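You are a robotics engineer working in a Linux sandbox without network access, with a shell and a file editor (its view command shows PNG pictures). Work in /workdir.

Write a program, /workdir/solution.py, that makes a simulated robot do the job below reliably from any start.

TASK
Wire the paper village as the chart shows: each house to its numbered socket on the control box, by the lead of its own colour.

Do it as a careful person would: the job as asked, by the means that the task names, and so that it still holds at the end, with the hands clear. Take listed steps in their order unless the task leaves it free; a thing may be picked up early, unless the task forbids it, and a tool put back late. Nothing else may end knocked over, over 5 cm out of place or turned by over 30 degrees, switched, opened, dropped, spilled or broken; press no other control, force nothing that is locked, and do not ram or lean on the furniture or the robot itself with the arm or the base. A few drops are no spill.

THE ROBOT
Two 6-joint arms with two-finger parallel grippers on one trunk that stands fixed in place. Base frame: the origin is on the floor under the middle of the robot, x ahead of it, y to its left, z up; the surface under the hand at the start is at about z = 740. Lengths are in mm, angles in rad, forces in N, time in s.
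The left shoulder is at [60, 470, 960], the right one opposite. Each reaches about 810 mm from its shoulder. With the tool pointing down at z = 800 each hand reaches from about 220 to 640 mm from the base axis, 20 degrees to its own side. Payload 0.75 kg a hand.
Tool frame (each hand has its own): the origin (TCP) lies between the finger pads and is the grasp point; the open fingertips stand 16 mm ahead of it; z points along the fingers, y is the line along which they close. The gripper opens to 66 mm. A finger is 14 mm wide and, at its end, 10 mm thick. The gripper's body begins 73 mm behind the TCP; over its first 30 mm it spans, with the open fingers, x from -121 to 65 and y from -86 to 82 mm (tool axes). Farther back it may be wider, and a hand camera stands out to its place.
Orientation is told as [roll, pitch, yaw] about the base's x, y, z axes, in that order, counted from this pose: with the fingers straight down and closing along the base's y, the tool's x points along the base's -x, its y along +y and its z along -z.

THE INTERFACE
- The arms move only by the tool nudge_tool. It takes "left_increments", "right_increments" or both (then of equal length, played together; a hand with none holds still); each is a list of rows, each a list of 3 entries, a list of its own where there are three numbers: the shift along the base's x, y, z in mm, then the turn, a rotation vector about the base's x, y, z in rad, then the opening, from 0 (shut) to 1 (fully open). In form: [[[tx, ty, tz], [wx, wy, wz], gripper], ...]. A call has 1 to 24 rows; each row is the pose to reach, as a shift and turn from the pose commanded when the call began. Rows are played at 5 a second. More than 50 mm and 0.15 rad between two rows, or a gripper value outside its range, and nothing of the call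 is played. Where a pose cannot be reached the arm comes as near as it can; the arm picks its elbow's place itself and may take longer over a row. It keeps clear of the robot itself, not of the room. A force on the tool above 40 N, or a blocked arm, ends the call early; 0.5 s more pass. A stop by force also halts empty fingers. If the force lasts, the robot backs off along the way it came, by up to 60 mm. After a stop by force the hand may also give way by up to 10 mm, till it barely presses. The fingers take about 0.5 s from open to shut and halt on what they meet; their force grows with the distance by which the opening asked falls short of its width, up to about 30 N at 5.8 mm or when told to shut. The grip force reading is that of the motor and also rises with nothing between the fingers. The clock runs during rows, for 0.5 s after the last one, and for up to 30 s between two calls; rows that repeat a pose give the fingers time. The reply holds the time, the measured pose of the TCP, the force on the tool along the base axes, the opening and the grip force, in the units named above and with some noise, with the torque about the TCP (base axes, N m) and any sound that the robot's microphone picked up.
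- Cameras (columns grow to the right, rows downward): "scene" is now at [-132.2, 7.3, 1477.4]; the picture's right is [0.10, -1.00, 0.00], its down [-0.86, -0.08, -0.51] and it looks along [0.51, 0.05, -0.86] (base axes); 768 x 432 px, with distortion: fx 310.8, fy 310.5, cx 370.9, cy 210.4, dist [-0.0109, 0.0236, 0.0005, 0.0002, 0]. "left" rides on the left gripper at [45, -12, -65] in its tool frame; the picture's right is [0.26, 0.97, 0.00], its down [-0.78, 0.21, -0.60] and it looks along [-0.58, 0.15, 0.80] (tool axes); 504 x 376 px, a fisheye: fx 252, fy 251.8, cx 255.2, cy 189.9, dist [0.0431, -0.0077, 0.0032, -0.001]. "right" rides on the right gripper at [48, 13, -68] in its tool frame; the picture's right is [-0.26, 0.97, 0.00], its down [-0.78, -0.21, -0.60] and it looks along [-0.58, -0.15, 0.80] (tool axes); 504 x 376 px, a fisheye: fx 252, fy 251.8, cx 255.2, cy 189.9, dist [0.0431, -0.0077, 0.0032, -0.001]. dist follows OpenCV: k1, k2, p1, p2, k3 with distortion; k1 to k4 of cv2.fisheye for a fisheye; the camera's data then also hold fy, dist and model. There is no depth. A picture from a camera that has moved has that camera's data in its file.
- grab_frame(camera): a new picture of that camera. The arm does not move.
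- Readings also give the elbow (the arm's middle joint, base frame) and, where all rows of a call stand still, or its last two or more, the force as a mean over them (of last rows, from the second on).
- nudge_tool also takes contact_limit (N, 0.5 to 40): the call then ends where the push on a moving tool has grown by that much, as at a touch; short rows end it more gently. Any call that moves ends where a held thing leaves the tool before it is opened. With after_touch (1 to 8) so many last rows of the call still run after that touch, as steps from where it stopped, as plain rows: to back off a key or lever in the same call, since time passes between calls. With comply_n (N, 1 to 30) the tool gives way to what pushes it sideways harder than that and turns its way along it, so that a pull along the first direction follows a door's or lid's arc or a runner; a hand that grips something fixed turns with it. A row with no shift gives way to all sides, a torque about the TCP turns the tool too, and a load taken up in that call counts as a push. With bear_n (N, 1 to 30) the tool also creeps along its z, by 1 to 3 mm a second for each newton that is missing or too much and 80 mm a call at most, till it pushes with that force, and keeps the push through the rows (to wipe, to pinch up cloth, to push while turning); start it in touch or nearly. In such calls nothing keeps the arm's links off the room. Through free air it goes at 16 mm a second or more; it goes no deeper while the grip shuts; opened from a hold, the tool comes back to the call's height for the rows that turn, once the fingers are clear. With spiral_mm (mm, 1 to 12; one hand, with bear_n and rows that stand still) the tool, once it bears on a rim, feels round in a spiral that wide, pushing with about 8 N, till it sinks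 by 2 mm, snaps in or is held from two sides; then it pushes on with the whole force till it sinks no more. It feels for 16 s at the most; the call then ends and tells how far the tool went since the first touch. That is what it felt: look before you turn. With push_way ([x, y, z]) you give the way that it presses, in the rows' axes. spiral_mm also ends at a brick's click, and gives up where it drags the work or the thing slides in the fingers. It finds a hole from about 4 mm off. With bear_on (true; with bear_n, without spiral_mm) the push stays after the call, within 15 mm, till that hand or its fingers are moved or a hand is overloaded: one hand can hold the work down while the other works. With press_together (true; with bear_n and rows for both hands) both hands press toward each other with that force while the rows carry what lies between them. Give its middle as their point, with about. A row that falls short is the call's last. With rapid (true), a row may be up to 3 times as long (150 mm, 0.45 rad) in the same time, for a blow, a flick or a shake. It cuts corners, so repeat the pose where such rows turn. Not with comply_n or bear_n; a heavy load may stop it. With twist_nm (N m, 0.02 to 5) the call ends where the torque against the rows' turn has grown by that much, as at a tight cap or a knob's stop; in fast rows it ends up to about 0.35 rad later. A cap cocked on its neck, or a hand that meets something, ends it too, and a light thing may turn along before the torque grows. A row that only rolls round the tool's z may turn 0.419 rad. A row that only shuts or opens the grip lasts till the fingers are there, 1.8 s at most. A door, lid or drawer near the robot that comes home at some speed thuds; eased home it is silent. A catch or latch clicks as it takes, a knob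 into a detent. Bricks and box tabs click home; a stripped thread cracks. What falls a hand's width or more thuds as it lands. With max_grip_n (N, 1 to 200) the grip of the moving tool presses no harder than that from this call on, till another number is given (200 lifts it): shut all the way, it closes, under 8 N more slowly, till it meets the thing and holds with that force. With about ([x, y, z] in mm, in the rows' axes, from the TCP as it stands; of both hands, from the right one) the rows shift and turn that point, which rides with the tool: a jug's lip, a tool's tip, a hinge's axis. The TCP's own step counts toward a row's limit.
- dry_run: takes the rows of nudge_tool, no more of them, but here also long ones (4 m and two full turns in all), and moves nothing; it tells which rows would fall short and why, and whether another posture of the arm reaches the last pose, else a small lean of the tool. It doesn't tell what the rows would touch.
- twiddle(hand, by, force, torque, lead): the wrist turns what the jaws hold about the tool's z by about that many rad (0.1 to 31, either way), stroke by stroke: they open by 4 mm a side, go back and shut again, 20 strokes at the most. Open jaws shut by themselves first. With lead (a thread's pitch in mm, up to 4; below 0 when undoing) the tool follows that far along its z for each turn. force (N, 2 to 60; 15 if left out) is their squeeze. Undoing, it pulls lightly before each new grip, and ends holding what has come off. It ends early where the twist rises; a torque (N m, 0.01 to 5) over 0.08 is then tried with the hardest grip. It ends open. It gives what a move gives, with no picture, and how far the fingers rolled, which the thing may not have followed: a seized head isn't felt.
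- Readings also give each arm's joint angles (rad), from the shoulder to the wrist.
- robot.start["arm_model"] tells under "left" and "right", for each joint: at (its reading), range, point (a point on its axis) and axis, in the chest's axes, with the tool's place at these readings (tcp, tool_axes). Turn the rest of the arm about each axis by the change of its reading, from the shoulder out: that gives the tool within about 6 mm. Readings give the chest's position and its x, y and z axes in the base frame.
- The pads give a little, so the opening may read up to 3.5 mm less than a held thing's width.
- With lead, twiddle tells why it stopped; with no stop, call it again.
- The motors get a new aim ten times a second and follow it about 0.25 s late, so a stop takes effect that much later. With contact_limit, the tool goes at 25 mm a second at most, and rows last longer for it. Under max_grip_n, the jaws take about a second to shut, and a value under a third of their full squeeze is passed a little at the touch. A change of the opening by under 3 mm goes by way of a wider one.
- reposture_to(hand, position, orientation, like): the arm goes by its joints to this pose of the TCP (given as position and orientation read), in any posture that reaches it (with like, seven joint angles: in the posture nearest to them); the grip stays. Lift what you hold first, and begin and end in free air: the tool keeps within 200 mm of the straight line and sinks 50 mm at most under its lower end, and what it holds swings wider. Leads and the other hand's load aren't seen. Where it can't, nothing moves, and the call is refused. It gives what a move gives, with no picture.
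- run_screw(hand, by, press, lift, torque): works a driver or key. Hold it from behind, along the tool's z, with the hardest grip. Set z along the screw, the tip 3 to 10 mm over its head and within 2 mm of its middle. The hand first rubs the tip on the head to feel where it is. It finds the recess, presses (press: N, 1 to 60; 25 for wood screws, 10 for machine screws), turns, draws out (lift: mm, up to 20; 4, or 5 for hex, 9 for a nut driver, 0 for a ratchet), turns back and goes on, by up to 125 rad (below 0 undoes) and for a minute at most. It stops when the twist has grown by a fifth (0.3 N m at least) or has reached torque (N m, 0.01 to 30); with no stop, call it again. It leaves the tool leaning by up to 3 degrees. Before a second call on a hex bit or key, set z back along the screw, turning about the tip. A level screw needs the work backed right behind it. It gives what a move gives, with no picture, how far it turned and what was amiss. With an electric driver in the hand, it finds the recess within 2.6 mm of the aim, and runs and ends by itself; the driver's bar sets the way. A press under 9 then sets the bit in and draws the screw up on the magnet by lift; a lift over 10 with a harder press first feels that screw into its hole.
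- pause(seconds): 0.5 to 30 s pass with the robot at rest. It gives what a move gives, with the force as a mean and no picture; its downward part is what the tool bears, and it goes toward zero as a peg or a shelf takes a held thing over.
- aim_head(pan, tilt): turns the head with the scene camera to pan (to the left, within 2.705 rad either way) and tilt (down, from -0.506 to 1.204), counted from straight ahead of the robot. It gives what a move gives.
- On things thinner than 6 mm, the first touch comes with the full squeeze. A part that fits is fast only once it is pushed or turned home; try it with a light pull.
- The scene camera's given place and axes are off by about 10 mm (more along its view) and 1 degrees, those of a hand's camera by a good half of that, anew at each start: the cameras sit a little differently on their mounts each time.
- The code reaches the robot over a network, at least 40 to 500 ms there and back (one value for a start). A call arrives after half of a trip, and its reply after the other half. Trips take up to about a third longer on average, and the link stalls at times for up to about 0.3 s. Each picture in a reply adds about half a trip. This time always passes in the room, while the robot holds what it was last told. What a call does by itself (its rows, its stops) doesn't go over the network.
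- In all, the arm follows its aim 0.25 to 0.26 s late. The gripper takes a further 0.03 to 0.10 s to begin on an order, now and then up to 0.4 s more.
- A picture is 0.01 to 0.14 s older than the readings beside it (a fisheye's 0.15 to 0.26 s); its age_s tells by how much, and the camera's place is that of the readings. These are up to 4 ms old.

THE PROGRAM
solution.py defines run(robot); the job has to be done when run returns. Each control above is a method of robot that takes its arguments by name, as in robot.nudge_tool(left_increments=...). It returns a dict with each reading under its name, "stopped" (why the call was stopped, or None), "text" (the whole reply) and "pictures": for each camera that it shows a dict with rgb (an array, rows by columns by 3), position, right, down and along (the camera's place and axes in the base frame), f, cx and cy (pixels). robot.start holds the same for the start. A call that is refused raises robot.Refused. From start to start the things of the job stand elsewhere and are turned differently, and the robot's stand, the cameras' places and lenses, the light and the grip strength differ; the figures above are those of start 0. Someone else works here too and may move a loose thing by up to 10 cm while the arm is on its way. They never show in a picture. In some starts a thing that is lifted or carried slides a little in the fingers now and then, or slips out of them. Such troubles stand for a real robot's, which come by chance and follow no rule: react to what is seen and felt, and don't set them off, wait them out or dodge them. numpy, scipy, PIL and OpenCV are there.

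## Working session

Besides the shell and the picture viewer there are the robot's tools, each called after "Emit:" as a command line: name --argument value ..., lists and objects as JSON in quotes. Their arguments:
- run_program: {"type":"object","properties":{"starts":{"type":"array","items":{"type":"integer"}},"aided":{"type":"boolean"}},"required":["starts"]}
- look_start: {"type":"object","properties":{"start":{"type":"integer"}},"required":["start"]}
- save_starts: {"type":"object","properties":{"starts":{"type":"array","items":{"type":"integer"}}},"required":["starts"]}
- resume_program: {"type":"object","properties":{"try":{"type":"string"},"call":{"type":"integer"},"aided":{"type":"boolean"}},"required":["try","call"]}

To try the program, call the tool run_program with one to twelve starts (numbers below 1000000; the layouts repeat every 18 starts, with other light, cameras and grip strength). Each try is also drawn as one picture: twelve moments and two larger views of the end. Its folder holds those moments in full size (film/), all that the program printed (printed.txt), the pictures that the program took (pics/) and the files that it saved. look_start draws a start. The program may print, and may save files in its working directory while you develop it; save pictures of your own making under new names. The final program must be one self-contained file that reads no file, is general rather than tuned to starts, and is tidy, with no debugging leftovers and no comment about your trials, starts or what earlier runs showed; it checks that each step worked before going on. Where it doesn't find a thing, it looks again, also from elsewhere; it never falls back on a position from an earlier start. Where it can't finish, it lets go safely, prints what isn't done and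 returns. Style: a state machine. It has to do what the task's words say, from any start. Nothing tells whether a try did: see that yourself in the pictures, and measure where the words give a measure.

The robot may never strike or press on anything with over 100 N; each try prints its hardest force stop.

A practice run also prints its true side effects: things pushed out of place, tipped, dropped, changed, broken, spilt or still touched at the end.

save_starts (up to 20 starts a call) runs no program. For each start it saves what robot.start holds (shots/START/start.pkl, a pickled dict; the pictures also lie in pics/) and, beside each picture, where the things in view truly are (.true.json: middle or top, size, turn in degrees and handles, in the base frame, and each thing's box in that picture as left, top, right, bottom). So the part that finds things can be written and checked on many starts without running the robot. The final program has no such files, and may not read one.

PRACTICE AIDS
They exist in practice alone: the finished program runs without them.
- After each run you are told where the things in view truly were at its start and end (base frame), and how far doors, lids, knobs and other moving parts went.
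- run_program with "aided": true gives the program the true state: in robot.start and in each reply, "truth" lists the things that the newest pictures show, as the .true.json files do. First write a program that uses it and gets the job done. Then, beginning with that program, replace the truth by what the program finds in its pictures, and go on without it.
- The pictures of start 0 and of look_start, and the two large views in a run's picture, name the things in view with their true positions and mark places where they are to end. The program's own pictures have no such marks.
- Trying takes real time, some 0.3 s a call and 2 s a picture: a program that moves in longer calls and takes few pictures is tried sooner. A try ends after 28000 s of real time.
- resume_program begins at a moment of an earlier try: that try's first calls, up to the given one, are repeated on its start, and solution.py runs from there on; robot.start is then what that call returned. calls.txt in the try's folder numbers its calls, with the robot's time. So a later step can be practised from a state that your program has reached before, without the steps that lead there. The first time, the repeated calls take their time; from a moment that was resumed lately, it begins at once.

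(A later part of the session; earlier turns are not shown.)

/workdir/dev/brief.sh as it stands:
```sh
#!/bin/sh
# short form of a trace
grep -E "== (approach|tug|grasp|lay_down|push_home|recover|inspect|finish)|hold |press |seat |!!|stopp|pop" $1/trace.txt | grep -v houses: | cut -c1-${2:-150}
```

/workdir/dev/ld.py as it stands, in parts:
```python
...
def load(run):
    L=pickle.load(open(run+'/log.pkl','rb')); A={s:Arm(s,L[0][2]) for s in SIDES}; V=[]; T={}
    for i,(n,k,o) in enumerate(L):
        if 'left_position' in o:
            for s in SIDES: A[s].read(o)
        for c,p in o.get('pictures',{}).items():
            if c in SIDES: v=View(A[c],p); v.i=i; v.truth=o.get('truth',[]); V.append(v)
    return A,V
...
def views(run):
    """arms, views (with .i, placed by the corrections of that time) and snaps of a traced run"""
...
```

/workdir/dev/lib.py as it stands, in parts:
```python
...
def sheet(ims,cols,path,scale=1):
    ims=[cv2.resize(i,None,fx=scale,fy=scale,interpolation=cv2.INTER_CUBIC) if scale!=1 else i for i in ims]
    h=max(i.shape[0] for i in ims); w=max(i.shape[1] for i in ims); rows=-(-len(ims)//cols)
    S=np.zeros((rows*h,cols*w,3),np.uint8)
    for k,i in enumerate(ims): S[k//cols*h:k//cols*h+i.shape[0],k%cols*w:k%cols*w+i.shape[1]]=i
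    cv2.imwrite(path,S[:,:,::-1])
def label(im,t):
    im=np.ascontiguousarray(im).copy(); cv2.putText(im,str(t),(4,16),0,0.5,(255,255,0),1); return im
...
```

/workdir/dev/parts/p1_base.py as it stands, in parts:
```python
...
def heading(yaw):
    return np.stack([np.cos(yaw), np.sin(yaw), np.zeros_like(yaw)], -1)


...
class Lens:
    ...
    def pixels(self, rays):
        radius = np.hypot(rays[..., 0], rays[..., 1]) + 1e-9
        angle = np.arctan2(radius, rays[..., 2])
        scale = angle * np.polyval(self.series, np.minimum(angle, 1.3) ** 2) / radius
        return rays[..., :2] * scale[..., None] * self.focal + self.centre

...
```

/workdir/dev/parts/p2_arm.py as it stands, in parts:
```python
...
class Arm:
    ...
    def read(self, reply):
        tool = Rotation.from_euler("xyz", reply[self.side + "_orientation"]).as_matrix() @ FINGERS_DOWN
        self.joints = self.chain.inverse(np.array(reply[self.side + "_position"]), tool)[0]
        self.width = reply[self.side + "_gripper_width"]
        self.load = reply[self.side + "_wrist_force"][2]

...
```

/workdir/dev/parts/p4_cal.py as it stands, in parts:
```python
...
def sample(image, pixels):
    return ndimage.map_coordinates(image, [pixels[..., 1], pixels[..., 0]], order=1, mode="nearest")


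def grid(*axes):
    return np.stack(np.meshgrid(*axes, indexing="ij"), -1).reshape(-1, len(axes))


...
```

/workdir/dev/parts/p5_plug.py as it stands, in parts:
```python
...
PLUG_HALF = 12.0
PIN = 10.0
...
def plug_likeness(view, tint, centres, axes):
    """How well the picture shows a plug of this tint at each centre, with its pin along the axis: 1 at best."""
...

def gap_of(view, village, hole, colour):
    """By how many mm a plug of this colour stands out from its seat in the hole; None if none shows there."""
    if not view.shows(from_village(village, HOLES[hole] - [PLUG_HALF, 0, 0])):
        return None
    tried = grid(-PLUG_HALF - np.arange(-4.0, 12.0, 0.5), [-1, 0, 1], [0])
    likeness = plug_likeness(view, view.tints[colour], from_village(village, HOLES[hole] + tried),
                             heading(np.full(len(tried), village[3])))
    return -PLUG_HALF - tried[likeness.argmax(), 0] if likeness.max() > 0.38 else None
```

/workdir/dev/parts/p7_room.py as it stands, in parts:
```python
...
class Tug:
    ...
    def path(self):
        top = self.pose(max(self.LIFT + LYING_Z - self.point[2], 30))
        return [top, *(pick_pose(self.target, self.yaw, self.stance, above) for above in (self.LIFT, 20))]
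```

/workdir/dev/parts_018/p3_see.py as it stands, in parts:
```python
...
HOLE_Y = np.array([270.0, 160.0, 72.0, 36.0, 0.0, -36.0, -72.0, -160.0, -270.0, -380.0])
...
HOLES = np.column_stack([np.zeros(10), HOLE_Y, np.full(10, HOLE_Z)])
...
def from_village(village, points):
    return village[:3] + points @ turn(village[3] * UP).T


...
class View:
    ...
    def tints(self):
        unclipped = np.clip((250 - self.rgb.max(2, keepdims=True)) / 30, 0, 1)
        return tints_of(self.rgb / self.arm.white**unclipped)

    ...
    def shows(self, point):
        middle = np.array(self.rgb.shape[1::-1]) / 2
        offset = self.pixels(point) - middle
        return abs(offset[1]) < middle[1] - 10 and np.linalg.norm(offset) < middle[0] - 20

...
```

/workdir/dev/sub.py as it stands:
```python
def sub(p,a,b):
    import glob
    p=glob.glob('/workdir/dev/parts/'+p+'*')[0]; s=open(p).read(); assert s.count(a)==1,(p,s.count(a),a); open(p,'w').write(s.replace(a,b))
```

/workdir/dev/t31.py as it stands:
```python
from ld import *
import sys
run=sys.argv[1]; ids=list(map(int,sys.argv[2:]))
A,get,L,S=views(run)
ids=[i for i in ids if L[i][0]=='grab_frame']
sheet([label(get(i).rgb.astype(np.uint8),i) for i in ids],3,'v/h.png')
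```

View /workdir/dev/v/h.png

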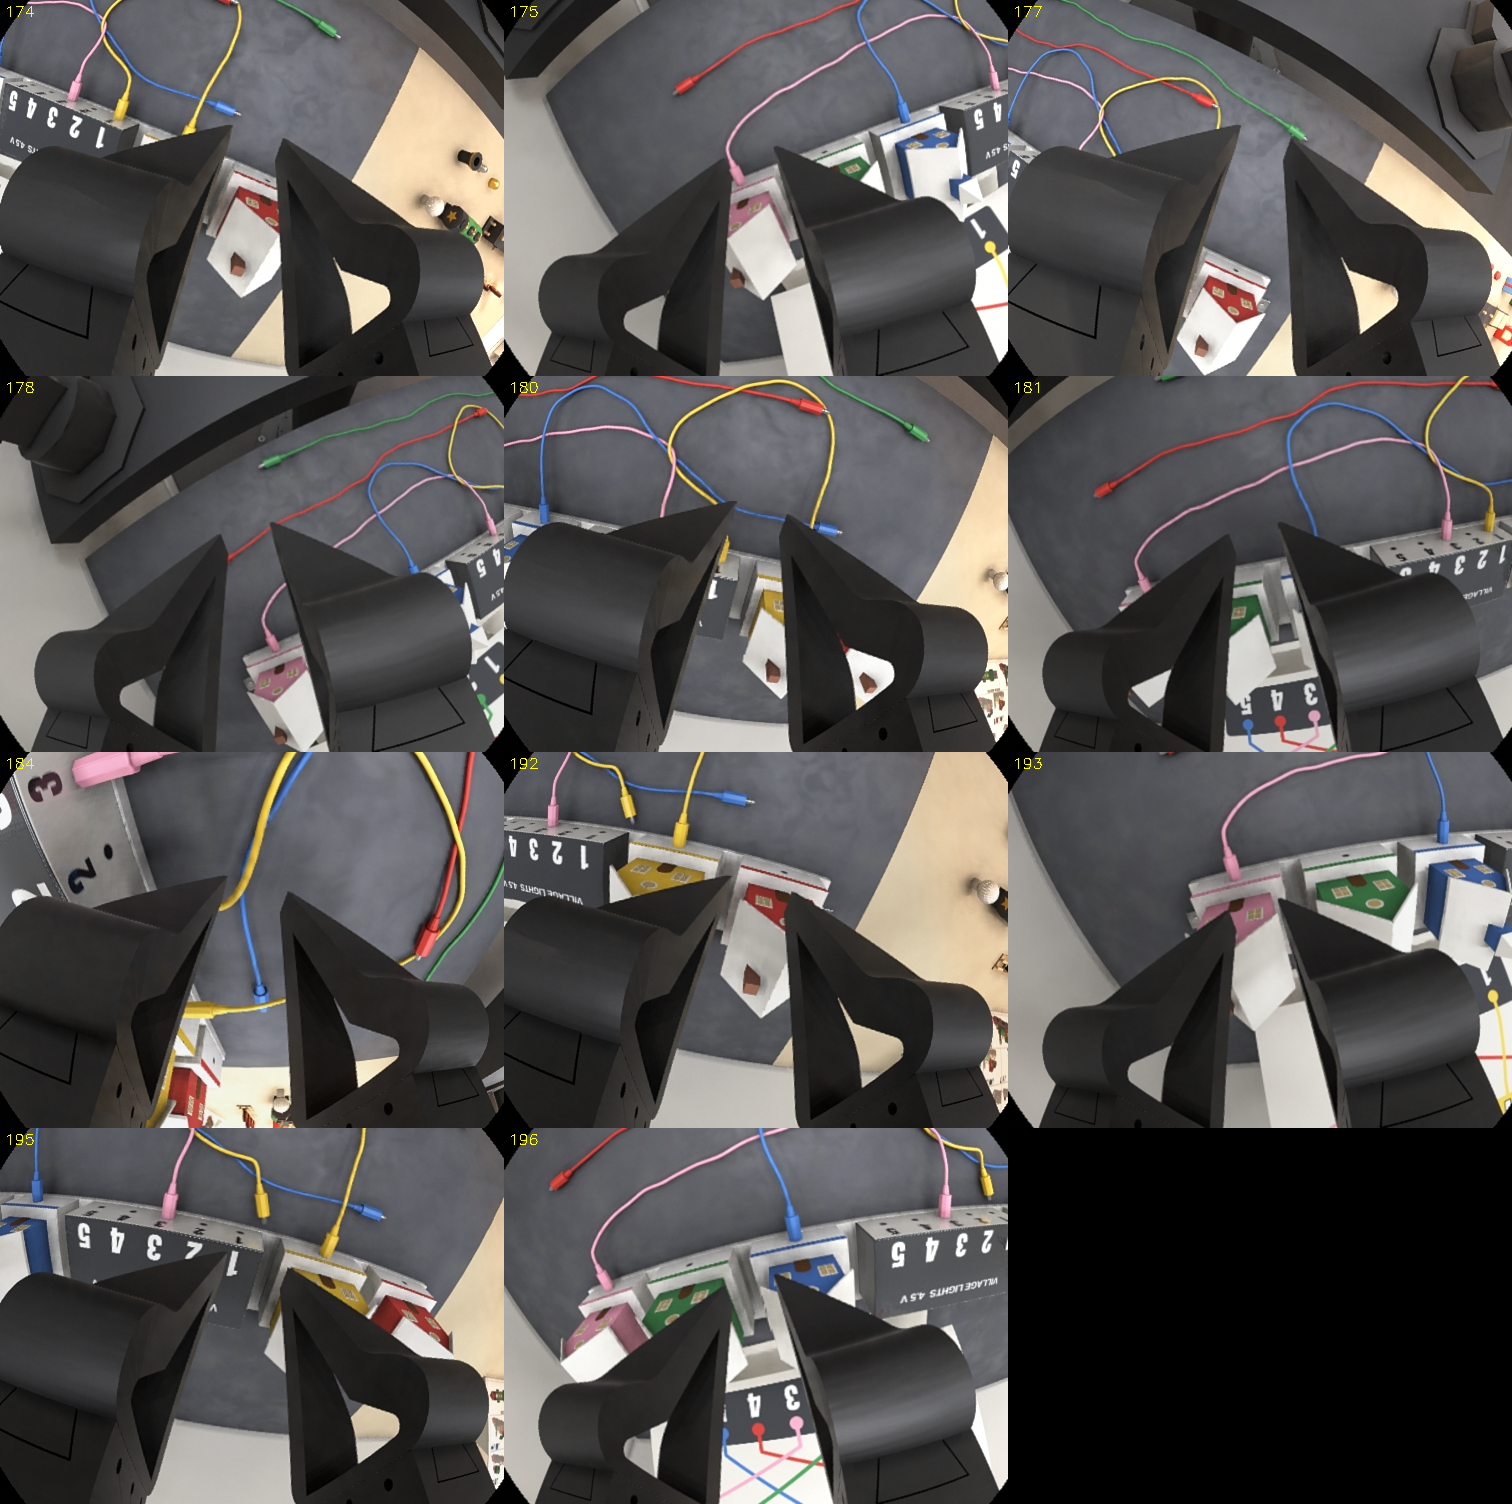

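```bash
cd /workdir/dev; cat > t32.py <<'E'
from ld import *
ims=[]
for run,ids in (('019_start34',range(644,653)),('019_start41',None)):
    A,get,L,S=views(run)
    if ids is None:
        k=[s[0] for s in S if s[1]=='inspect']; print(k); ids=range(k[1],k[1]+10)
    for i in ids:
        if L[i][0]=='grab_frame' and L[i][1]['camera']=='left':
            v=get(i); im=np.ascontiguousarray(v.rgb.astype(np.uint8))
            c=v.pixels(from_village(v.village,HOLES[0]-[12,0,0])); x0,y0=int(c[0])-60,max(0,int(c[1])-50)
            big=cv2.resize(im[y0:y0+100,x0:x0+120],None,fx=4,fy=4,interpolation=cv2.INTER_CUBIC)
            for p in (HOLES[0],HOLES[0]-[24,0,0],HOLES[0]+[0,40,18],HOLES[0]+[0,-40,18]):
                q=(v.pixels(from_village(v.village,p))-[x0,y0]+0.5)*4; cv2.circle(big,tuple(q.astype(int)),2,(0,255,0),-1)
            ims.append(label(big,'%d %s'%(i,gap_of(v,v.village,0,'red'))))
    print(v.village)
sheet(ims,3,'v/h.png')
E
python t32.py
```

```text
[473.2   5.6 740.   -0. ]
[214, 355, 374, 393, 423, 465, 494, 592]
[518.7 -46.4 740.   -0. ]
```

View /workdir/dev/v/h.png

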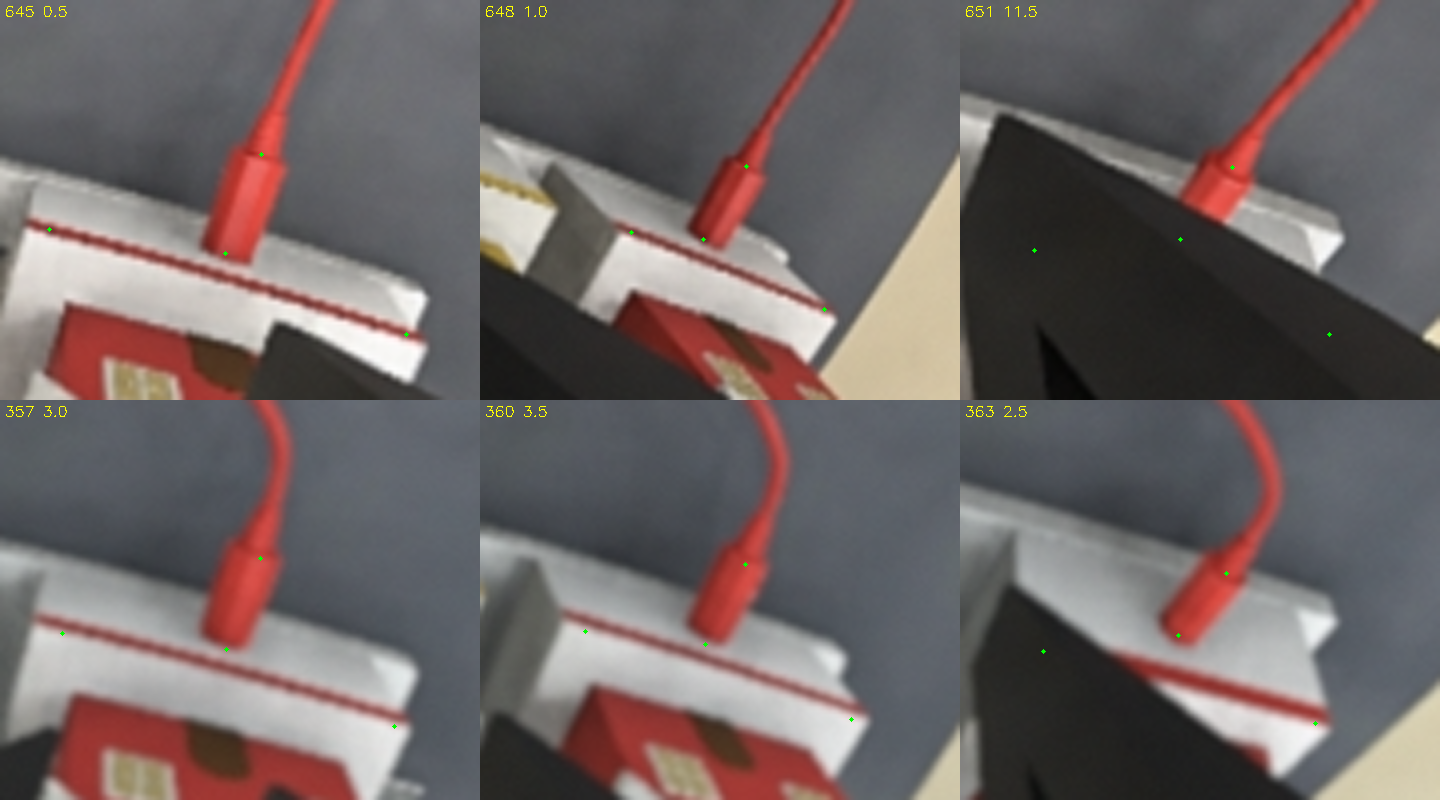

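```bash
cd /workdir/dev; cat > t33.py <<'E'
from ld import *
import os
rows=[]
G=np.arange(-4.0,12.0,0.5)
for run in sorted(map(os.path.basename,glob.glob('/workdir/runs/019_start*'))):
    A,get,L,S=views(run)
    for k,s in enumerate(S):
        if s[1]!='inspect' or k+1>=len(S): continue
        vs=[get(i) for i in range(s[0]+1,S[k+1][0]+1) if L[i][0]=='grab_frame']
        if len(vs)<6: continue
        vil=vs[0].village; face=np.array([470,520])[np.abs(vil[0]-np.array([470,520])).argmin()]
        tr={}
        for v in vs:
            for t in v.truth:
                if t['name'].endswith(' plug') and abs(t['centre'][2]-774)<3 and t['centre'][0]>face-22:
                    h=np.abs(HOLE_Y+vil[1]-t['centre'][1]).argmin(); tr[h]=face-12-t['centre'][0]
        for h,c in enumerate('red yellow yellow green pink red blue blue green pink'.split()):
            P=[]
            for v in vs:
                if v.shows(from_village(vil,HOLES[h]-[12,0,0])):
                    tried=grid(-12-G,[-1,0,1],[0])
                    P.append(plug_likeness(v,v.tints[c],from_village(vil,HOLES[h]+tried),heading(np.full(len(tried),vil[3]))).reshape(-1,3).max(1))
            rows.append((run,s[0],h,tr.get(h),np.array(P)))
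pickle.dump(rows,open('ins.pkl','wb'))
E
python t33.py; cat > t34.py <<'E'
import pickle,numpy as np
np.set_printoptions(suppress=True,precision=2,linewidth=200)
R=pickle.load(open('ins.pkl','rb')); G=np.arange(-4.0,12.0,0.5)
E={}
for run,i,h,t,P in R:
    m=P.max(1)
    if t is None:
        if m.max()>0.3: print('empty?',run,i,h,m,G[P.argmax(1)])
        continue
    j=G[np.maximum(P-0.38,0).sum(0).argmax()]
    E.setdefault(h,[]).append((j-t,np.sort(m)[-1],(m>0.38).sum()))
    if (abs(G[P.argmax(1)]-t)[m>0.38]>3.6).any() or t>1: print(run,i,h,t,j,m,G[P.argmax(1)])
for h in sorted(E):
    e=np.array(E[h]); print(h,len(e),'err mean %.1f sd %.1f min %.1f max %.1f  Lbest min %.2f nviews min %d'%(e[:,0].mean(),e[:,0].std(),e[:,0].min(),e[:,0].max(),e[:,1].min(),e[:,2].min()))
E
python t34.py
```

```text
019_start23 295 1 1.0 1.5 [0.73 0.75 0.52] [ 1.5  1.5 11.5]
019_start29 306 6 2.0 1.0 [0.66 0.73 0.67] [2.5 0.  0. ]
019_start29 324 6 2.0 1.0 [0.67 0.71 0.67] [2.5 0.  0. ]
019_start29 342 6 2.0 1.0 [0.66 0.71 0.65] [2.5 0.5 0.5]
019_start29 360 6 2.0 1.0 [0.67 0.72 0.65] [2.5 0.5 0. ]
019_start31 289 6 2.0 0.0 [0.72 0.72 0.77] [0.  0.  0.5]
019_start34 297 0 0.0 0.5 [0.76 0.7  0.59] [ 1.   0.5 11.5]
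019_start34 323 0 0.0 0.5 [0.74 0.68 0.68] [0.5 1.  8. ]
019_start34 343 0 0.0 0.5 [0.76 0.69 0.66] [0.5 0.5 8.5]
019_start34 343 8 0.0 1.5 [0.73 0.69 0.72] [1.  1.  4.5]
019_start34 361 0 0.0 0.5 [0.76 0.7  0.57] [ 0.5  1.  11.5]
019_start34 361 8 0.0 1.5 [0.73 0.7  0.72] [1.  1.  4.5]
019_start34 379 0 0.0 0.5 [0.77 0.69 0.62] [ 0.5  0.5 11. ]
019_start34 447 0 0.0 0.5 [0.73 0.66 0.61] [0.5 0.5 9.5]
019_start34 506 0 0.0 0.5 [0.76 0.68 0.56] [ 0.   0.5 11.5]
019_start34 564 0 0.0 0.5 [0.75 0.69 0.59] [ 0.   0.5 11. ]
019_start34 643 0 0.0 1.0 [0.77 0.7  0.6 ] [ 0.5  1.  11.5]
019_start35 264 6 1.0 0.5 [0.64 0.72 0.71] [-3.  1.  1.]
0 31 err mean 1.2 sd 0.8 min -1.0 max 3.0  Lbest min 0.73 nviews min 3
1 42 err mean 0.6 sd 0.7 min -0.5 max 2.5  Lbest min 0.69 nviews min 3
2 40 err mean -0.4 sd 0.7 min -1.5 max 1.5  Lbest min 0.71 nviews min 3
3 40 err mean 0.1 sd 0.8 min -2.5 max 1.5  Lbest min 0.69 nviews min 2
4 43 err mean -0.4 sd 0.6 min -1.5 max 0.5  Lbest min 0.61 nviews min 3
5 39 err mean 0.1 sd 0.8 min -2.5 max 1.5  Lbest min 0.73 nviews min 2
6 41 err mean -0.1 sd 0.8 min -2.0 max 1.5  Lbest min 0.71 nviews min 2
7 42 err mean 0.4 sd 0.8 min -1.0 max 2.0  Lbest min 0.75 nviews min 3
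8 40 err mean 0.7 sd 0.7 min -1.0 max 2.0  Lbest min 0.70 nviews min 3
9 43 err mean 0.4 sd 0.8 min -1.5 max 1.5  Lbest min 0.61 nviews min 3
```

```bash
cd /workdir/dev; cat > t35.py <<'E'
from ld import *
import os
rows=[]
G=np.arange(-4.0,12.0,0.5); X=np.arange(-12,8,0.25)
for run in sorted(map(os.path.basename,glob.glob('/workdir/runs/019_start*'))):
    A,get,L,S=views(run)
    for k,s in enumerate(S):
        if s[1]!='inspect' or k+1>=len(S): continue
        vs=[get(i) for i in range(s[0]+1,S[k+1][0]+1) if L[i][0]=='grab_frame']
        if len(vs)<6: continue
        vil=vs[0].village; face=np.array([470,520])[np.abs(vil[0]-np.array([470,520])).argmin()]
        tr={}
        for v in vs:
            for t in v.truth:
                if t['name'].endswith(' plug') and abs(t['centre'][2]-774)<3 and t['centre'][0]>face-22:
                    h=np.abs(HOLE_Y+vil[1]-t['centre'][1]).argmin(); tr[h]=face-12-t['centre'][0]
        for h,c in enumerate('red yellow yellow green pink red blue blue green pink'.split()):
            P=[];Q=[];I=[]
            for j,v in enumerate(vs):
                if v.shows(from_village(vil,HOLES[h]-[12,0,0])):
                    tried=grid(-12-G,[-1,0,1],[0])
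                    P.append(plug_likeness(v,v.tints[c],from_village(vil,HOLES[h]+tried),heading(np.full(len(tried),vil[3]))).reshape(-1,3).max(1))
                    Y=np.arange(-40,41,4.)
                    Q.append(sample(v.rgb.min(2),v.pixels(from_village(vil,grid(X,HOLE_Y[h]+Y,[0])))).reshape(len(X),-1)); I.append(j)
            rows.append((run,s[0],h,tr.get(h),np.array(P),np.array(Q),I))
pickle.dump(rows,open('ins.pkl','wb'))
E
python t35.py; cat > t36.py <<'E'
import pickle,numpy as np
np.set_printoptions(suppress=True,precision=1,linewidth=200)
R=pickle.load(open('ins.pkl','rb')); G=np.arange(-4.0,12.0,0.5); X=np.arange(-12,8,0.25)
D=[]
for run,i,h,t,P,Q,I in R:
    if t is None: continue
    for p,q,j in zip(P,Q,I):
        if p.max()>0.6:
            lq=np.log(q+20); g=np.median(lq[6:]-lq[:-6],axis=1); e=X[3:-3][g.argmax()]
            D.append((h,j,G[p.argmax()]-t,e,g.max()))
D=np.array(D); D=D[abs(D[:,2])<4]
for j in range(6):
    for h in range(10):
        d=D[(D[:,1]==j)&(D[:,0]==h)]
        if len(d)>10: print(j,h,len(d),'gap %.1f sd %.1f edge %.1f sd %.1f  sum %.1f sd %.1f contrast %.2f'%(d[:,2].mean(),d[:,2].std(),d[:,3].mean(),d[:,3].std(),(d[:,2]+d[:,3]).mean(),(d[:,2]+d[:,3]).std(),d[:,4].mean()))
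E
python t36.py
```

```text
0 0 31 gap 1.2 sd 0.9 edge -0.2 sd 1.0  sum 0.9 sd 0.4 contrast 0.33
0 1 42 gap 0.6 sd 0.7 edge -0.2 sd 0.9  sum 0.5 sd 0.5 contrast 0.37
0 2 40 gap -0.4 sd 0.7 edge 0.0 sd 0.8  sum -0.4 sd 0.4 contrast 0.37
0 3 24 gap 0.2 sd 1.0 edge -0.0 sd 1.0  sum 0.2 sd 0.4 contrast 0.27
1 7 42 gap 0.5 sd 0.9 edge 0.2 sd 1.0  sum 0.7 sd 0.4 contrast 0.34
1 8 40 gap 0.7 sd 0.7 edge 0.1 sd 0.7  sum 0.7 sd 0.3 contrast 0.33
1 9 22 gap 0.2 sd 0.6 edge 0.4 sd 0.8  sum 0.6 sd 0.4 contrast 0.38
2 0 31 gap 1.3 sd 0.9 edge -0.2 sd 1.1  sum 1.1 sd 0.4 contrast 0.30
2 1 42 gap 0.9 sd 0.8 edge -0.3 sd 1.1  sum 0.6 sd 0.6 contrast 0.34
2 2 40 gap -0.3 sd 0.9 edge 0.1 sd 1.0  sum -0.3 sd 0.5 contrast 0.31
2 3 40 gap 0.3 sd 0.9 edge 0.1 sd 1.0  sum 0.4 sd 0.3 contrast 0.32
2 4 25 gap -0.3 sd 0.6 edge 0.7 sd 0.5  sum 0.4 sd 0.4 contrast 0.38
2 5 39 gap 0.2 sd 1.0 edge 0.3 sd 1.0  sum 0.4 sd 0.3 contrast 0.34
2 6 28 gap -0.6 sd 0.8 edge 0.4 sd 0.9  sum -0.1 sd 0.5 contrast 0.34
3 4 21 gap -0.2 sd 1.2 edge 0.1 sd 1.3  sum -0.1 sd 0.3 contrast 0.34
3 5 39 gap 0.0 sd 0.8 edge 0.3 sd 0.9  sum 0.3 sd 0.4 contrast 0.31
3 6 41 gap -0.2 sd 0.9 edge 0.3 sd 0.8  sum 0.1 sd 0.4 contrast 0.33
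3 7 42 gap 0.6 sd 0.7 edge 0.2 sd 0.8  sum 0.8 sd 0.5 contrast 0.37
3 8 40 gap 0.6 sd 0.6 edge 0.1 sd 0.6  sum 0.8 sd 0.3 contrast 0.36
4 0 22 gap 1.3 sd 0.8 edge 0.3 sd 1.1  sum 1.5 sd 0.6 contrast 0.24
4 1 40 gap 0.1 sd 0.7 edge 0.6 sd 1.2  sum 0.7 sd 0.8 contrast 0.27
4 2 40 gap -0.7 sd 0.9 edge 0.8 sd 0.9  sum 0.1 sd 0.4 contrast 0.29
4 3 40 gap -0.2 sd 0.8 edge 0.9 sd 0.9  sum 0.7 sd 0.4 contrast 0.27
4 4 43 gap -0.9 sd 0.5 edge 1.0 sd 0.9  sum 0.1 sd 0.6 contrast 0.24
4 5 24 gap 0.0 sd 1.0 edge 0.9 sd 1.0  sum 0.9 sd 0.4 contrast 0.23
5 6 40 gap -0.2 sd 1.0 edge 0.8 sd 1.0  sum 0.5 sd 0.3 contrast 0.29
5 7 42 gap -0.1 sd 0.8 edge 0.8 sd 0.9  sum 0.8 sd 0.5 contrast 0.30
5 8 37 gap 1.0 sd 1.1 edge 0.9 sd 0.8  sum 2.0 sd 1.1 contrast 0.27
5 9 43 gap -0.3 sd 0.6 edge 0.8 sd 0.7  sum 0.5 sd 0.4 contrast 0.27
```

```bash
cd /workdir/dev; cp -r parts parts_019; python - <<'E'
from sub import sub
import glob
p=glob.glob('parts/p5*')[0]; s=open(p).read(); i=s.index('def gap_of(')
s=s[:i]+'''def slip_at(view, village, hole):
    """By how many mm the village's foot under this hole shows farther ahead than it is expected; 0 where hidden."""
    slips = np.arange(-6.0, 6.1, 0.25)
    foot = from_village(village, grid(slips, HOLE_Y[hole] + np.arange(-40, 41, 4), [0]))
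    light = np.log(sample(view.rgb.min(2), view.pixels(foot)) + 20).reshape(len(slips), -1)
    rises = np.median(light[6:] - light[:-6], axis=1)
    return slips[3 + rises.argmax()] if rises.max() > 0.15 else 0.0


def gap_of(views, village, hole, colour):
    """By how many mm a plug of this colour stands out from its seat in the hole; None if none shows there."""
    gaps = np.arange(-4.0, PIN, 0.25)
    votes = np.zeros(len(gaps))
    for view in views:
        if view.shows(from_village(village, HOLES[hole] - [PLUG_HALF, 0, 0])):
            tried = HOLES[hole] + grid(slip_at(view, village, hole) - PLUG_HALF - gaps, [-1, 0, 1], [0])
            likeness = plug_likeness(view, view.tints[colour], from_village(village, tried),
                                     heading(np.full(len(tried), village[3])))
            votes += np.maximum(likeness.reshape(len(gaps), -1).max(1) - 0.38, 0)
    return gaps[votes.argmax()] if votes.any() else None
'''
open(p,'w').write(s)
E
cat > t37.py <<'E'
from ld import *
import os
E={};F={}
COL='red yellow yellow green pink red blue blue green pink'.split()
for run in sorted(map(os.path.basename,glob.glob('/workdir/runs/%s_start*'%sys.argv[1]))):
    A,get,L,S=views(run)
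    for k,s in enumerate(S):
        if s[1] not in('inspect','let_go') or k+1>=len(S): continue
        vs=[get(i) for i in range(s[0]+1,S[k+1][0]+1) if L[i][0]=='grab_frame']
        if not vs: continue
        vil=vs[0].village; face=np.array([470,520])[np.abs(vil[0]-np.array([470,520])).argmin()]
        tr={}
        for v in vs:
            for t in v.truth:
                if t['name'].endswith(' plug') and abs(t['centre'][2]-774)<3 and t['centre'][0]>face-22:
                    h=np.abs(HOLE_Y+vil[1]-t['centre'][1]).argmin(); tr[h]=face-12-t['centre'][0]
        for h in (range(10) if s[1]=='inspect' else S[k+1][5]-s[5]):
            g=gap_of(vs,vil,h,COL[h]); t=tr.get(h)
            if (g is None)!=(t is None) or (t is not None and (t>1 or g>2)): print(run,s[:2],h,'true',t,'seen',g)
            if g is not None and t is not None: (E if s[1]=='inspect' else F).setdefault(h,[]).append((g,t,slip_at(vs[0],vil,h)))
for D in (E,F):
  for h in sorted(D):
    e=np.array(D[h]); print(h,len(e),'seen %.1f sd %.1f min %.1f max %.1f true %.1f  diff sd %.1f slip0 %d'%(e[:,0].mean(),e[:,0].std(),e[:,0].min(),e[:,0].max(),e[:,1].mean(),(e[:,0]-e[:,1]).std(),(e[:,2]==0).sum()))
E
python t37.py 019; python t37.py 018
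```

```text
019_start22 (191, 'let_go') 9 true 1.0 seen 2.25
019_start23 (129, 'let_go') 1 true 1.0 seen 2.75
019_start23 (230, 'let_go') 0 true 1.0 seen 3.0
019_start23 (292, 'let_go') 0 true 0.0 seen 2.5
019_start25 (216, 'let_go') 9 true 1.0 seen 2.25
019_start25 (260, 'let_go') 0 true 1.0 seen 3.0
019_start25 (303, 'let_go') 8 true 1.0 seen 2.25
019_start25 (306, 'inspect') 0 true 1.0 seen 2.25
019_start26 (85, 'let_go') 7 true 1.0 seen 2.25
019_start26 (123, 'let_go') 4 true 1.0 seen 2.25
019_start26 (336, 'let_go') 8 true 1.0 seen 2.25
019_start29 (66, 'let_go') 6 true 2.0 seen 1.5
019_start29 (199, 'let_go') 9 true 1.0 seen 3.0
019_start29 (303, 'let_go') 8 true 1.0 seen 3.25
019_start29 (306, 'inspect') 6 true 2.0 seen 2.0
019_start29 (306, 'inspect') 8 true 1.0 seen 2.75
019_start29 (324, 'inspect') 6 true 2.0 seen 2.0
019_start29 (324, 'inspect') 8 true 1.0 seen 2.25
019_start29 (342, 'inspect') 6 true 2.0 seen 2.0
019_start29 (342, 'inspect') 8 true 1.0 seen 2.25
019_start29 (360, 'inspect') 6 true 2.0 seen 1.75
019_start30 (241, 'let_go') 4 true 1.0 seen 2.75
019_start30 (287, 'let_go') 8 true 1.0 seen 2.75
019_start31 (59, 'let_go') 6 true 2.0 seen 2.0
019_start31 (187, 'let_go') 8 true 1.0 seen 2.25
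019_start31 (286, 'let_go') 0 true 0.0 seen 2.25
019_start31 (289, 'inspect') 6 true 2.0 seen 1.75
019_start32 (302, 'let_go') 0 true 1.0 seen 2.25
0 31 seen 1.2 sd 0.3 min 0.8 max 2.2 true 0.1  diff sd 0.4 slip0 3
1 42 seen 0.9 sd 0.3 min 0.2 max 1.8 true 0.3  diff sd 0.6 slip0 4
2 40 seen 0.6 sd 0.3 min -0.2 max 1.0 true 0.8  diff sd 0.4 slip0 1
3 40 seen 0.6 sd 0.3 min -0.2 max 1.0 true 0.1  diff sd 0.3 slip0 0
4 43 seen 0.6 sd 0.2 min 0.2 max 1.5 true 0.5  diff sd 0.4 slip0 9
5 39 seen 0.6 sd 0.2 min 0.2 max 1.0 true 0.1  diff sd 0.3 slip0 20
6 41 seen 0.9 sd 0.5 min 0.0 max 2.0 true 0.8  diff sd 0.3 slip0 22
7 42 seen 1.0 sd 0.3 min 0.5 max 1.5 true 0.3  diff sd 0.4 slip0 21
8 40 seen 1.1 sd 0.5 min 0.5 max 2.8 true 0.2  diff sd 0.3 slip0 20
9 43 seen 1.0 sd 0.4 min 0.5 max 2.0 true 0.4  diff sd 0.3 slip0 26
0 26 seen 1.6 sd 0.6 min 0.8 max 3.0 true 0.2  diff sd 0.5 slip0 0
1 15 seen 1.3 sd 0.6 min 0.2 max 2.8 true 0.2  diff sd 0.6 slip0 1
2 15 seen 1.1 sd 0.6 min 0.2 max 2.0 true 0.6  diff sd 0.7 slip0 1
3 12 seen 1.0 sd 0.4 min 0.2 max 1.8 true 0.2  diff sd 0.3 slip0 0
4 12 seen 1.0 sd 0.8 min 0.0 max 2.8 true 0.6  diff sd 0.9 slip0 0
5 13 seen 1.1 sd 0.4 min 0.5 max 1.8 true 0.1  diff sd 0.5 slip0 0
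6 13 seen 1.3 sd 0.4 min 0.8 max 2.0 true 0.6  diff sd 0.6 slip0 0
7 14 seen 1.1 sd 0.4 min 0.5 max 2.2 true 0.2  diff sd 0.4 slip0 0
8 15 seen 1.7 sd 0.7 min 0.5 max 3.2 true 0.3  diff sd 0.4 slip0 1
9 12 seen 1.4 sd 0.7 min 0.2 max 3.0 true 0.4  diff sd 0.6 slip0 0
018_start18 (179, 'let_go') 4 true 1.0 seen 2.25
018_start18 (209, 'let_go') 9 true 1.0 seen 2.25
018_start18 (298, 'inspect') 9 true 2.0 seen 2.25
018_start19 (255, 'let_go') 8 true 1.0 seen 2.5
018_start20 (85, 'let_go') 7 true 2.0 seen 2.25
018_start20 (239, 'let_go') 8 true 1.0 seen 2.25
018_start20 (316, 'inspect') 7 true 2.0 seen 2.25
018_start22 (301, 'let_go') 0 true 1.0 seen 2.75
018_start22 (346, 'let_go') 8 true 1.0 seen 2.25
018_start25 (102, 'let_go') 1 true 0.0 seen 2.25
018_start25 (170, 'let_go') 9 true 1.0 seen 2.25
018_start25 (327, 'inspect') 7 true 5.0 seen 5.0
018_start25 (352, 'inspect') 3 true 3.0 seen 2.5
018_start25 (352, 'inspect') 8 true 5.0 seen 6.0
018_start25 (376, 'inspect') 3 true 3.0 seen 2.5
018_start26 (70, 'let_go') 6 true 0.0 seen 2.25
018_start28 (162, 'let_go') 4 true 1.0 seen 2.75
018_start29 (120, 'let_go') 2 true 1.0 seen 2.25
018_start29 (145, 'inspect') 1 true None seen 9.75
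0 13 seen 1.2 sd 0.3 min 0.8 max 2.0 true 0.2  diff sd 0.4 slip0 4
1 18 seen 1.1 sd 0.3 min 0.5 max 1.8 true 0.2  diff sd 0.5 slip0 3
2 17 seen 0.7 sd 0.3 min 0.2 max 1.2 true 0.9  diff sd 0.3 slip0 7
3 14 seen 1.0 sd 0.7 min 0.5 max 2.5 true 0.9  diff sd 0.4 slip0 3
4 17 seen 0.7 sd 0.5 min -0.2 max 1.5 true 0.7  diff sd 0.4 slip0 4
5 15 seen 0.6 sd 0.3 min 0.0 max 1.2 true 0.3  diff sd 0.4 slip0 6
6 16 seen 0.7 sd 0.3 min 0.5 max 1.2 true 0.4  diff sd 0.3 slip0 8
7 17 seen 1.3 sd 1.0 min 0.5 max 5.0 true 0.7  diff sd 0.4 slip0 12
8 13 seen 1.5 sd 1.4 min 0.5 max 6.0 true 0.7  diff sd 0.3 slip0 7
9 17 seen 1.1 sd 0.5 min 0.5 max 2.2 true 0.5  diff sd 0.6 slip0 9
0 10 seen 1.4 sd 0.6 min 0.2 max 2.8 true 0.2  diff sd 0.7 slip0 0
1 12 seen 1.2 sd 0.4 min 0.8 max 2.2 true 0.1  diff sd 0.4 slip0 0
2 13 seen 1.1 sd 0.8 min -0.8 max 2.2 true 0.8  diff sd 0.7 slip0 0
3 11 seen 1.3 sd 0.4 min 0.8 max 2.0 true 0.5  diff sd 0.5 slip0 0
4 13 seen 1.1 sd 0.8 min 0.0 max 2.8 true 0.5  diff sd 0.7 slip0 0
5 11 seen 1.1 sd 0.5 min 0.2 max 1.8 true 0.1  diff sd 0.6 slip0 0
6 13 seen 1.3 sd 0.4 min 0.8 max 2.2 true 0.5  diff sd 0.6 slip0 0
7 12 seen 1.2 sd 0.4 min 0.8 max 2.2 true 0.3  diff sd 0.5 slip0 0
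8 12 seen 1.5 sd 0.5 min 1.0 max 2.5 true 0.2  diff sd 0.2 slip0 0
9 13 seen 1.4 sd 0.6 min 0.2 max 2.2 true 0.2  diff sd 0.5 slip0 0
```

```bash
cd /workdir/dev; cat t29.py; cd ../runs; ../dev/brief.sh 019_start41 170 | tail -42 | grep -vE "press"; cd ../dev; python - <<'E'
from ld import *
A,get,L,S=views('019_start41')
print([(s[0],s[1]) for s in S if s[0]>400])
E
```

```text
from t28 import *
class Fake:
    class Refused(Exception): pass
def plan(run,calls):
    A,get,L,S=views(run); f=Fake(); f.start=L[0][2]; job=Wiring(f); job.arms=list(A.values()); ims=[]
    job.wanted=dict(zip(HOUSES+SOCKETS,'red yellow blue green pink yellow green pink red blue'.split()))
    for a,b in zip(S,S[1:]):
        if a[1]=='look_over_table' and b[0] in calls:
            idx=[i for i in range(a[0]+1,b[0]+1) if L[i][0]=='grab_frame']; job.village=b[2]; job.seated=set(b[5]); job.inspected=True; t0=time.time()
            loose=Counter(c for h,c in job.wanted.items() if h not in job.seated); job.table=Table(b[2],b[5],loose)
            for i in idx: job.table.add(get(i))
            found={c:job.table.plugs(c)[:loose[c]] for c in loose}; picks={p:job.picks_of(p,ps) for ps in found.values() for p in ps}
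            s=job.choose_step(found,picks); print(run,b[0],len(idx),type(s).__name__,s and (s.colour,s.arm.side,round(s.cost,1)),isinstance(s,Tug) and (s.point,s.target),'%.1fs'%(time.time()-t0))
            if isinstance(s,Tug):
                im,p=draw(job.table,s.colour,None); q=[to_village(b[2],x) for x in (s.point,s.target)]; q=[(int(280-x[1]),int(-x[0])) for x in q]
                cv2.arrowedLine(im,q[0],q[1],(255,255,255),1,tipLength=.05); ims.append(label(im,(run[-2:],b[0],s.colour)))
    return ims
if __name__=='__main__':
    ims=plan('018_start23',(85,276,305,457))+plan('018_start26',(24,236,250))+plan('018_start25',(21,))+plan('018_start22',(116,))
    sheet(ims,2,'v/h.png')
    A,get,L,S=views('018_start23'); v=get(457); t=Table(v.village,set(),[]); t.add(v); t.add(get(456)); e=(np.zeros((0,3)),np.zeros(0),np.zeros(0)); r=Room(v.village,set())
    print(Tug(r,A['left'],t,'red',e,np.array([[400,0,746.]]),np.zeros((0,3)),np.zeros((0,3))).cost, can_pick(r,A['left'],e[0],e[1],CABLE_STANCES[0]))
    for run in ('018_start23','018_start22'):
      A,get,L,S=views(run); v=get([i for i,l in enumerate(L) if l[0]=='grab_frame'][-1])
      print([(h,[round(float(np.degrees(Nudge(Room(v.village,set(range(10))-{h}),a,'red',h,2).cost))) if np.isfinite(Nudge(Room(v.village,set(range(10))-{h}),a,'red',h,2).cost) else None for a in A.values()]) for h in range(10)])
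414 t747 == tug left red [434.  151.4 746.5] yaw 77 -> [306.7 110.4] stance [5. 0.] cost 10.7 cpu 131
422 t769    l 16 [306.  107.5 765.6  76.8   5.    0. ] e [ 2.5  3.8  0.8 -0.   0.1 -0.6] F [ 0.6 -1.1  2.7] w 1.8 heard: pop
423 t770 == inspect  cpu 132
432 t781 == push_home left yellow hole 2 gap 1.7 cpu 134
440 t797    l 10 [502.7  24.5 773.2  -1.6  25.   -0.2] e [0. 0. 0. 0. 0. 0.] F [-6.1  8.3 -1.5] w 11.5 stopped in row 7 (left hand): the arm was blocked; the commanded po
440 t797 !! push ended early: stopped in row 7 (left hand): the arm was blocked; the commanded pose is now the measured one
443 t801    seat 2 yellow gap 0.5 (507,120,774|89) (508,32,774|90)
455 t816 == tug right red [378.  -65.6 746.5] yaw 102 -> [306.7 -49.2] stance [5. 0.] cost 22.0 cpu 140
463 t840    r 13 [381.8 -68.5 775.1 102.4   5.4  -0.5] e [0. 0. 0. 0. 0. 0.] F [0.6 0.4 1. ] w 0.0 stopped in row 4 (right hand): the held thing left the tool; the comman
463 t840 !! hindered: stopped in row 4 (right hand): the held thing left the tool; the commanded pose is now the measured one
463 t840 == recover  cpu 141
465 t842 == inspect  cpu 141
486 t869 == tug right red [ 400.3 -104.2  746.5] yaw 13 -> [ 306.7 -106.2] stance [5. 0.] cost 24.7 cpu 148
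493 t890    r 14 [ 303.7 -106.8  765.6   12.6    5.     0. ] e [-4.  -5.8  1.3  0.1 -1.2 -0.9] F [-0.1  0.3  1.6] w 2.0 heard: pop
494 t891 == inspect  cpu 149
515 t919 == approach right red hole 5 [ 347.6 -162.   774.5] yaw -150 L0.51 stance [25.  0.] cost 51.6 cpu 157
523 t949 == grasp right red hole 5 [ 348.8 -161.3  781.5] yaw -132 L0.64 stance [ 25. -10.] cost 1.6 cpu 160
528 t957 !! red lead: plug not gripped
534 t969 == approach right red hole 5 [418.6 -82.1 746.5] yaw 41 L0.66 stance [25.  0.] cost 51.0 cpu 162
537 t976 == grasp right red hole 5 [417.7 -87.3 752.5] yaw 53 L0.62 stance [25.  0.] cost 0.0 cpu 163
543 t984    hold [ 8.5  0.1  0.4 13.9] lean 39 L0.57 holes [] (233,25,617|14) (421,-79,793|76)
546 t991    hold [7.7 0.2 0.2 0.6] lean 39 L0.64 holes [5] (233,25,617|14) (480,-76,769|91)
553 t1002    seat 5 red gap -1.5 (233,25,617|14) (508,-76,774|92)
565 t1017 == tug right red [371.2 -92.2 746.5] yaw 306 -> [306.5 -87.1] stance [5. 0.] cost 18.8 cpu 169
574 t1046    l 19 [ 391.5  120.6 1030.   -15.   -11.     0. ] e [ 0.4 -3.  -1.  -0.3 -0.5  0. ] F [-7.3  7.  -3.7] w 20.4 heard: pop
574 t1046    r 19 [ 383.6 -319.3 1030.    15.   -11.    -0. ] e [-6.5  5.4 -0.4  0.1 -2.3  0. ] F [-5.5 -2.2 -2.5] w 24.3 heard: pop
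585 t1057 == approach right red hole 0 [ 418.  -171.4  746.5] yaw -119 L0.46 stance [25.  5.] cost 65.2 cpu 174
592 t1080 !! red lead: no plug where it can be picked up
592 t1080 == inspect  cpu 177
613 t1109 == approach right yellow hole 2 [333.8  26.2 746.5] yaw 127 L0.66 stance [30.  0.] cost 13.0 cpu 185
617 t1121 == grasp right yellow hole 2 [334.7  30.8 746.5] yaw 129 L0.83 stance [30.  0.] cost 0.4 cpu 186
622 t1128    hold [-0.6  0.   0.   4.6] lean 35 L0.70 holes [] (507,119,774|89) (336,29,787|85)
626 t1138    hold [-2.   0.4  0.  -0.2] lean 34 L0.69 holes [2] (507,119,774|89) (480,33,770|91)
633 t1148    seat 2 yellow gap -0.5 (507,119,774|89) (507,31,774|91)
645 t1164 !! cut [1, 2, 3, 4, 5, 6, 7, 8, 9]
645 t1164 !! rounds 29 t 1163.7 cpu 192
[(402, 'look_over_table'), (414, 'tug'), (423, 'look_over_table'), (423, 'inspect'), (432, 'push_home'), (440, 'let_go'), (443, 'look_over_table'), (455, 'tug'), (463, 'recover'), (465, 'inspect'), (474, 'look_over_table'), (486, 'tug'), (494, 'look_over_table'), (494, 'inspect'), (503, 'look_over_table'), (515, 'approach'), (523, 'grasp'), (530, 'look_over_table'), (534, 'approach'), (537, 'grasp'), (543, 'carry'), (544, 'insert'), (550, 'let_go'), (553, 'look_over_table'), (565, 'tug'), (573, 'look_over_table'), (585, 'approach'), (592, 'look_over_table'), (592, 'inspect'), (601, 'look_over_table'), (613, 'approach'), (617, 'grasp'), (622, 'carry'), (624, 'insert'), (630, 'let_go'), (633, 'look_over_table')]
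```

```bash
cd /workdir/dev; cat t28.py; python t31.py 019_start41 $(seq 554 565) 568 569 $(seq 574 585)
```

```text
from ld import *
import re,sys
def rounds(run):
    A,get,L,S=views(run); R=[]
    for a,b in zip(S,S[1:]):
        if a[1]=='look_over_table': R.append((b[0],[i for i in range(a[0]+1,b[0]+1) if L[i][0]=='grab_frame'],b))
    return get,L,R
def draw(t,colour,v,sc=1):
    p,y,_=t.cable(colour); im=np.zeros((300,760,3),np.uint8)
    def px(p): q=to_village(t.village,p); return np.stack([280-q[...,1],-q[...,0]],-1).astype(int)
    for c,col in zip(COLOURS,[(90,0,0),(80,80,0),(0,70,0),(0,0,110),(90,50,70)]):
        m=np.any(list(t.leads[c].values()),axis=0)
        for q in px(t.places[m]): cv2.circle(im,tuple(map(int,q)),0,col,-1)
    cm=cv2.applyColorMap(np.arange(256,dtype=np.uint8)[None],cv2.COLORMAP_JET)[0,:,::-1]
    for q,z in zip(px(p),p[:,2]): cv2.circle(im,tuple(map(int,q)),1,tuple(map(int,cm[int(np.clip(70+(z-746)*3,0,255))])),-1)
    return im,p
if __name__=='__main__':
  ims=[]
  for run,calls,c in (('018_start23',(85,276,457),'red'),('018_start29',(191,),'yellow'),('018_start26',(250,),'pink'),('018_start25',(342,),'blue')):
    get,L,R=rounds(run)
    for e,idx,b in R:
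        if e in calls:
            t=Table(b[2],b[5],[]); t0=time.time()
            for i in idx: t.add(get(i))
            t1=time.time(); im,p=draw(t,c,None); print(e,len(idx),len(p),t1-t0,time.time()-t1)
            ims.append(label(im,(run[-2:],e,c,len(idx))))
  sheet(ims,2,'v/h.png')
```

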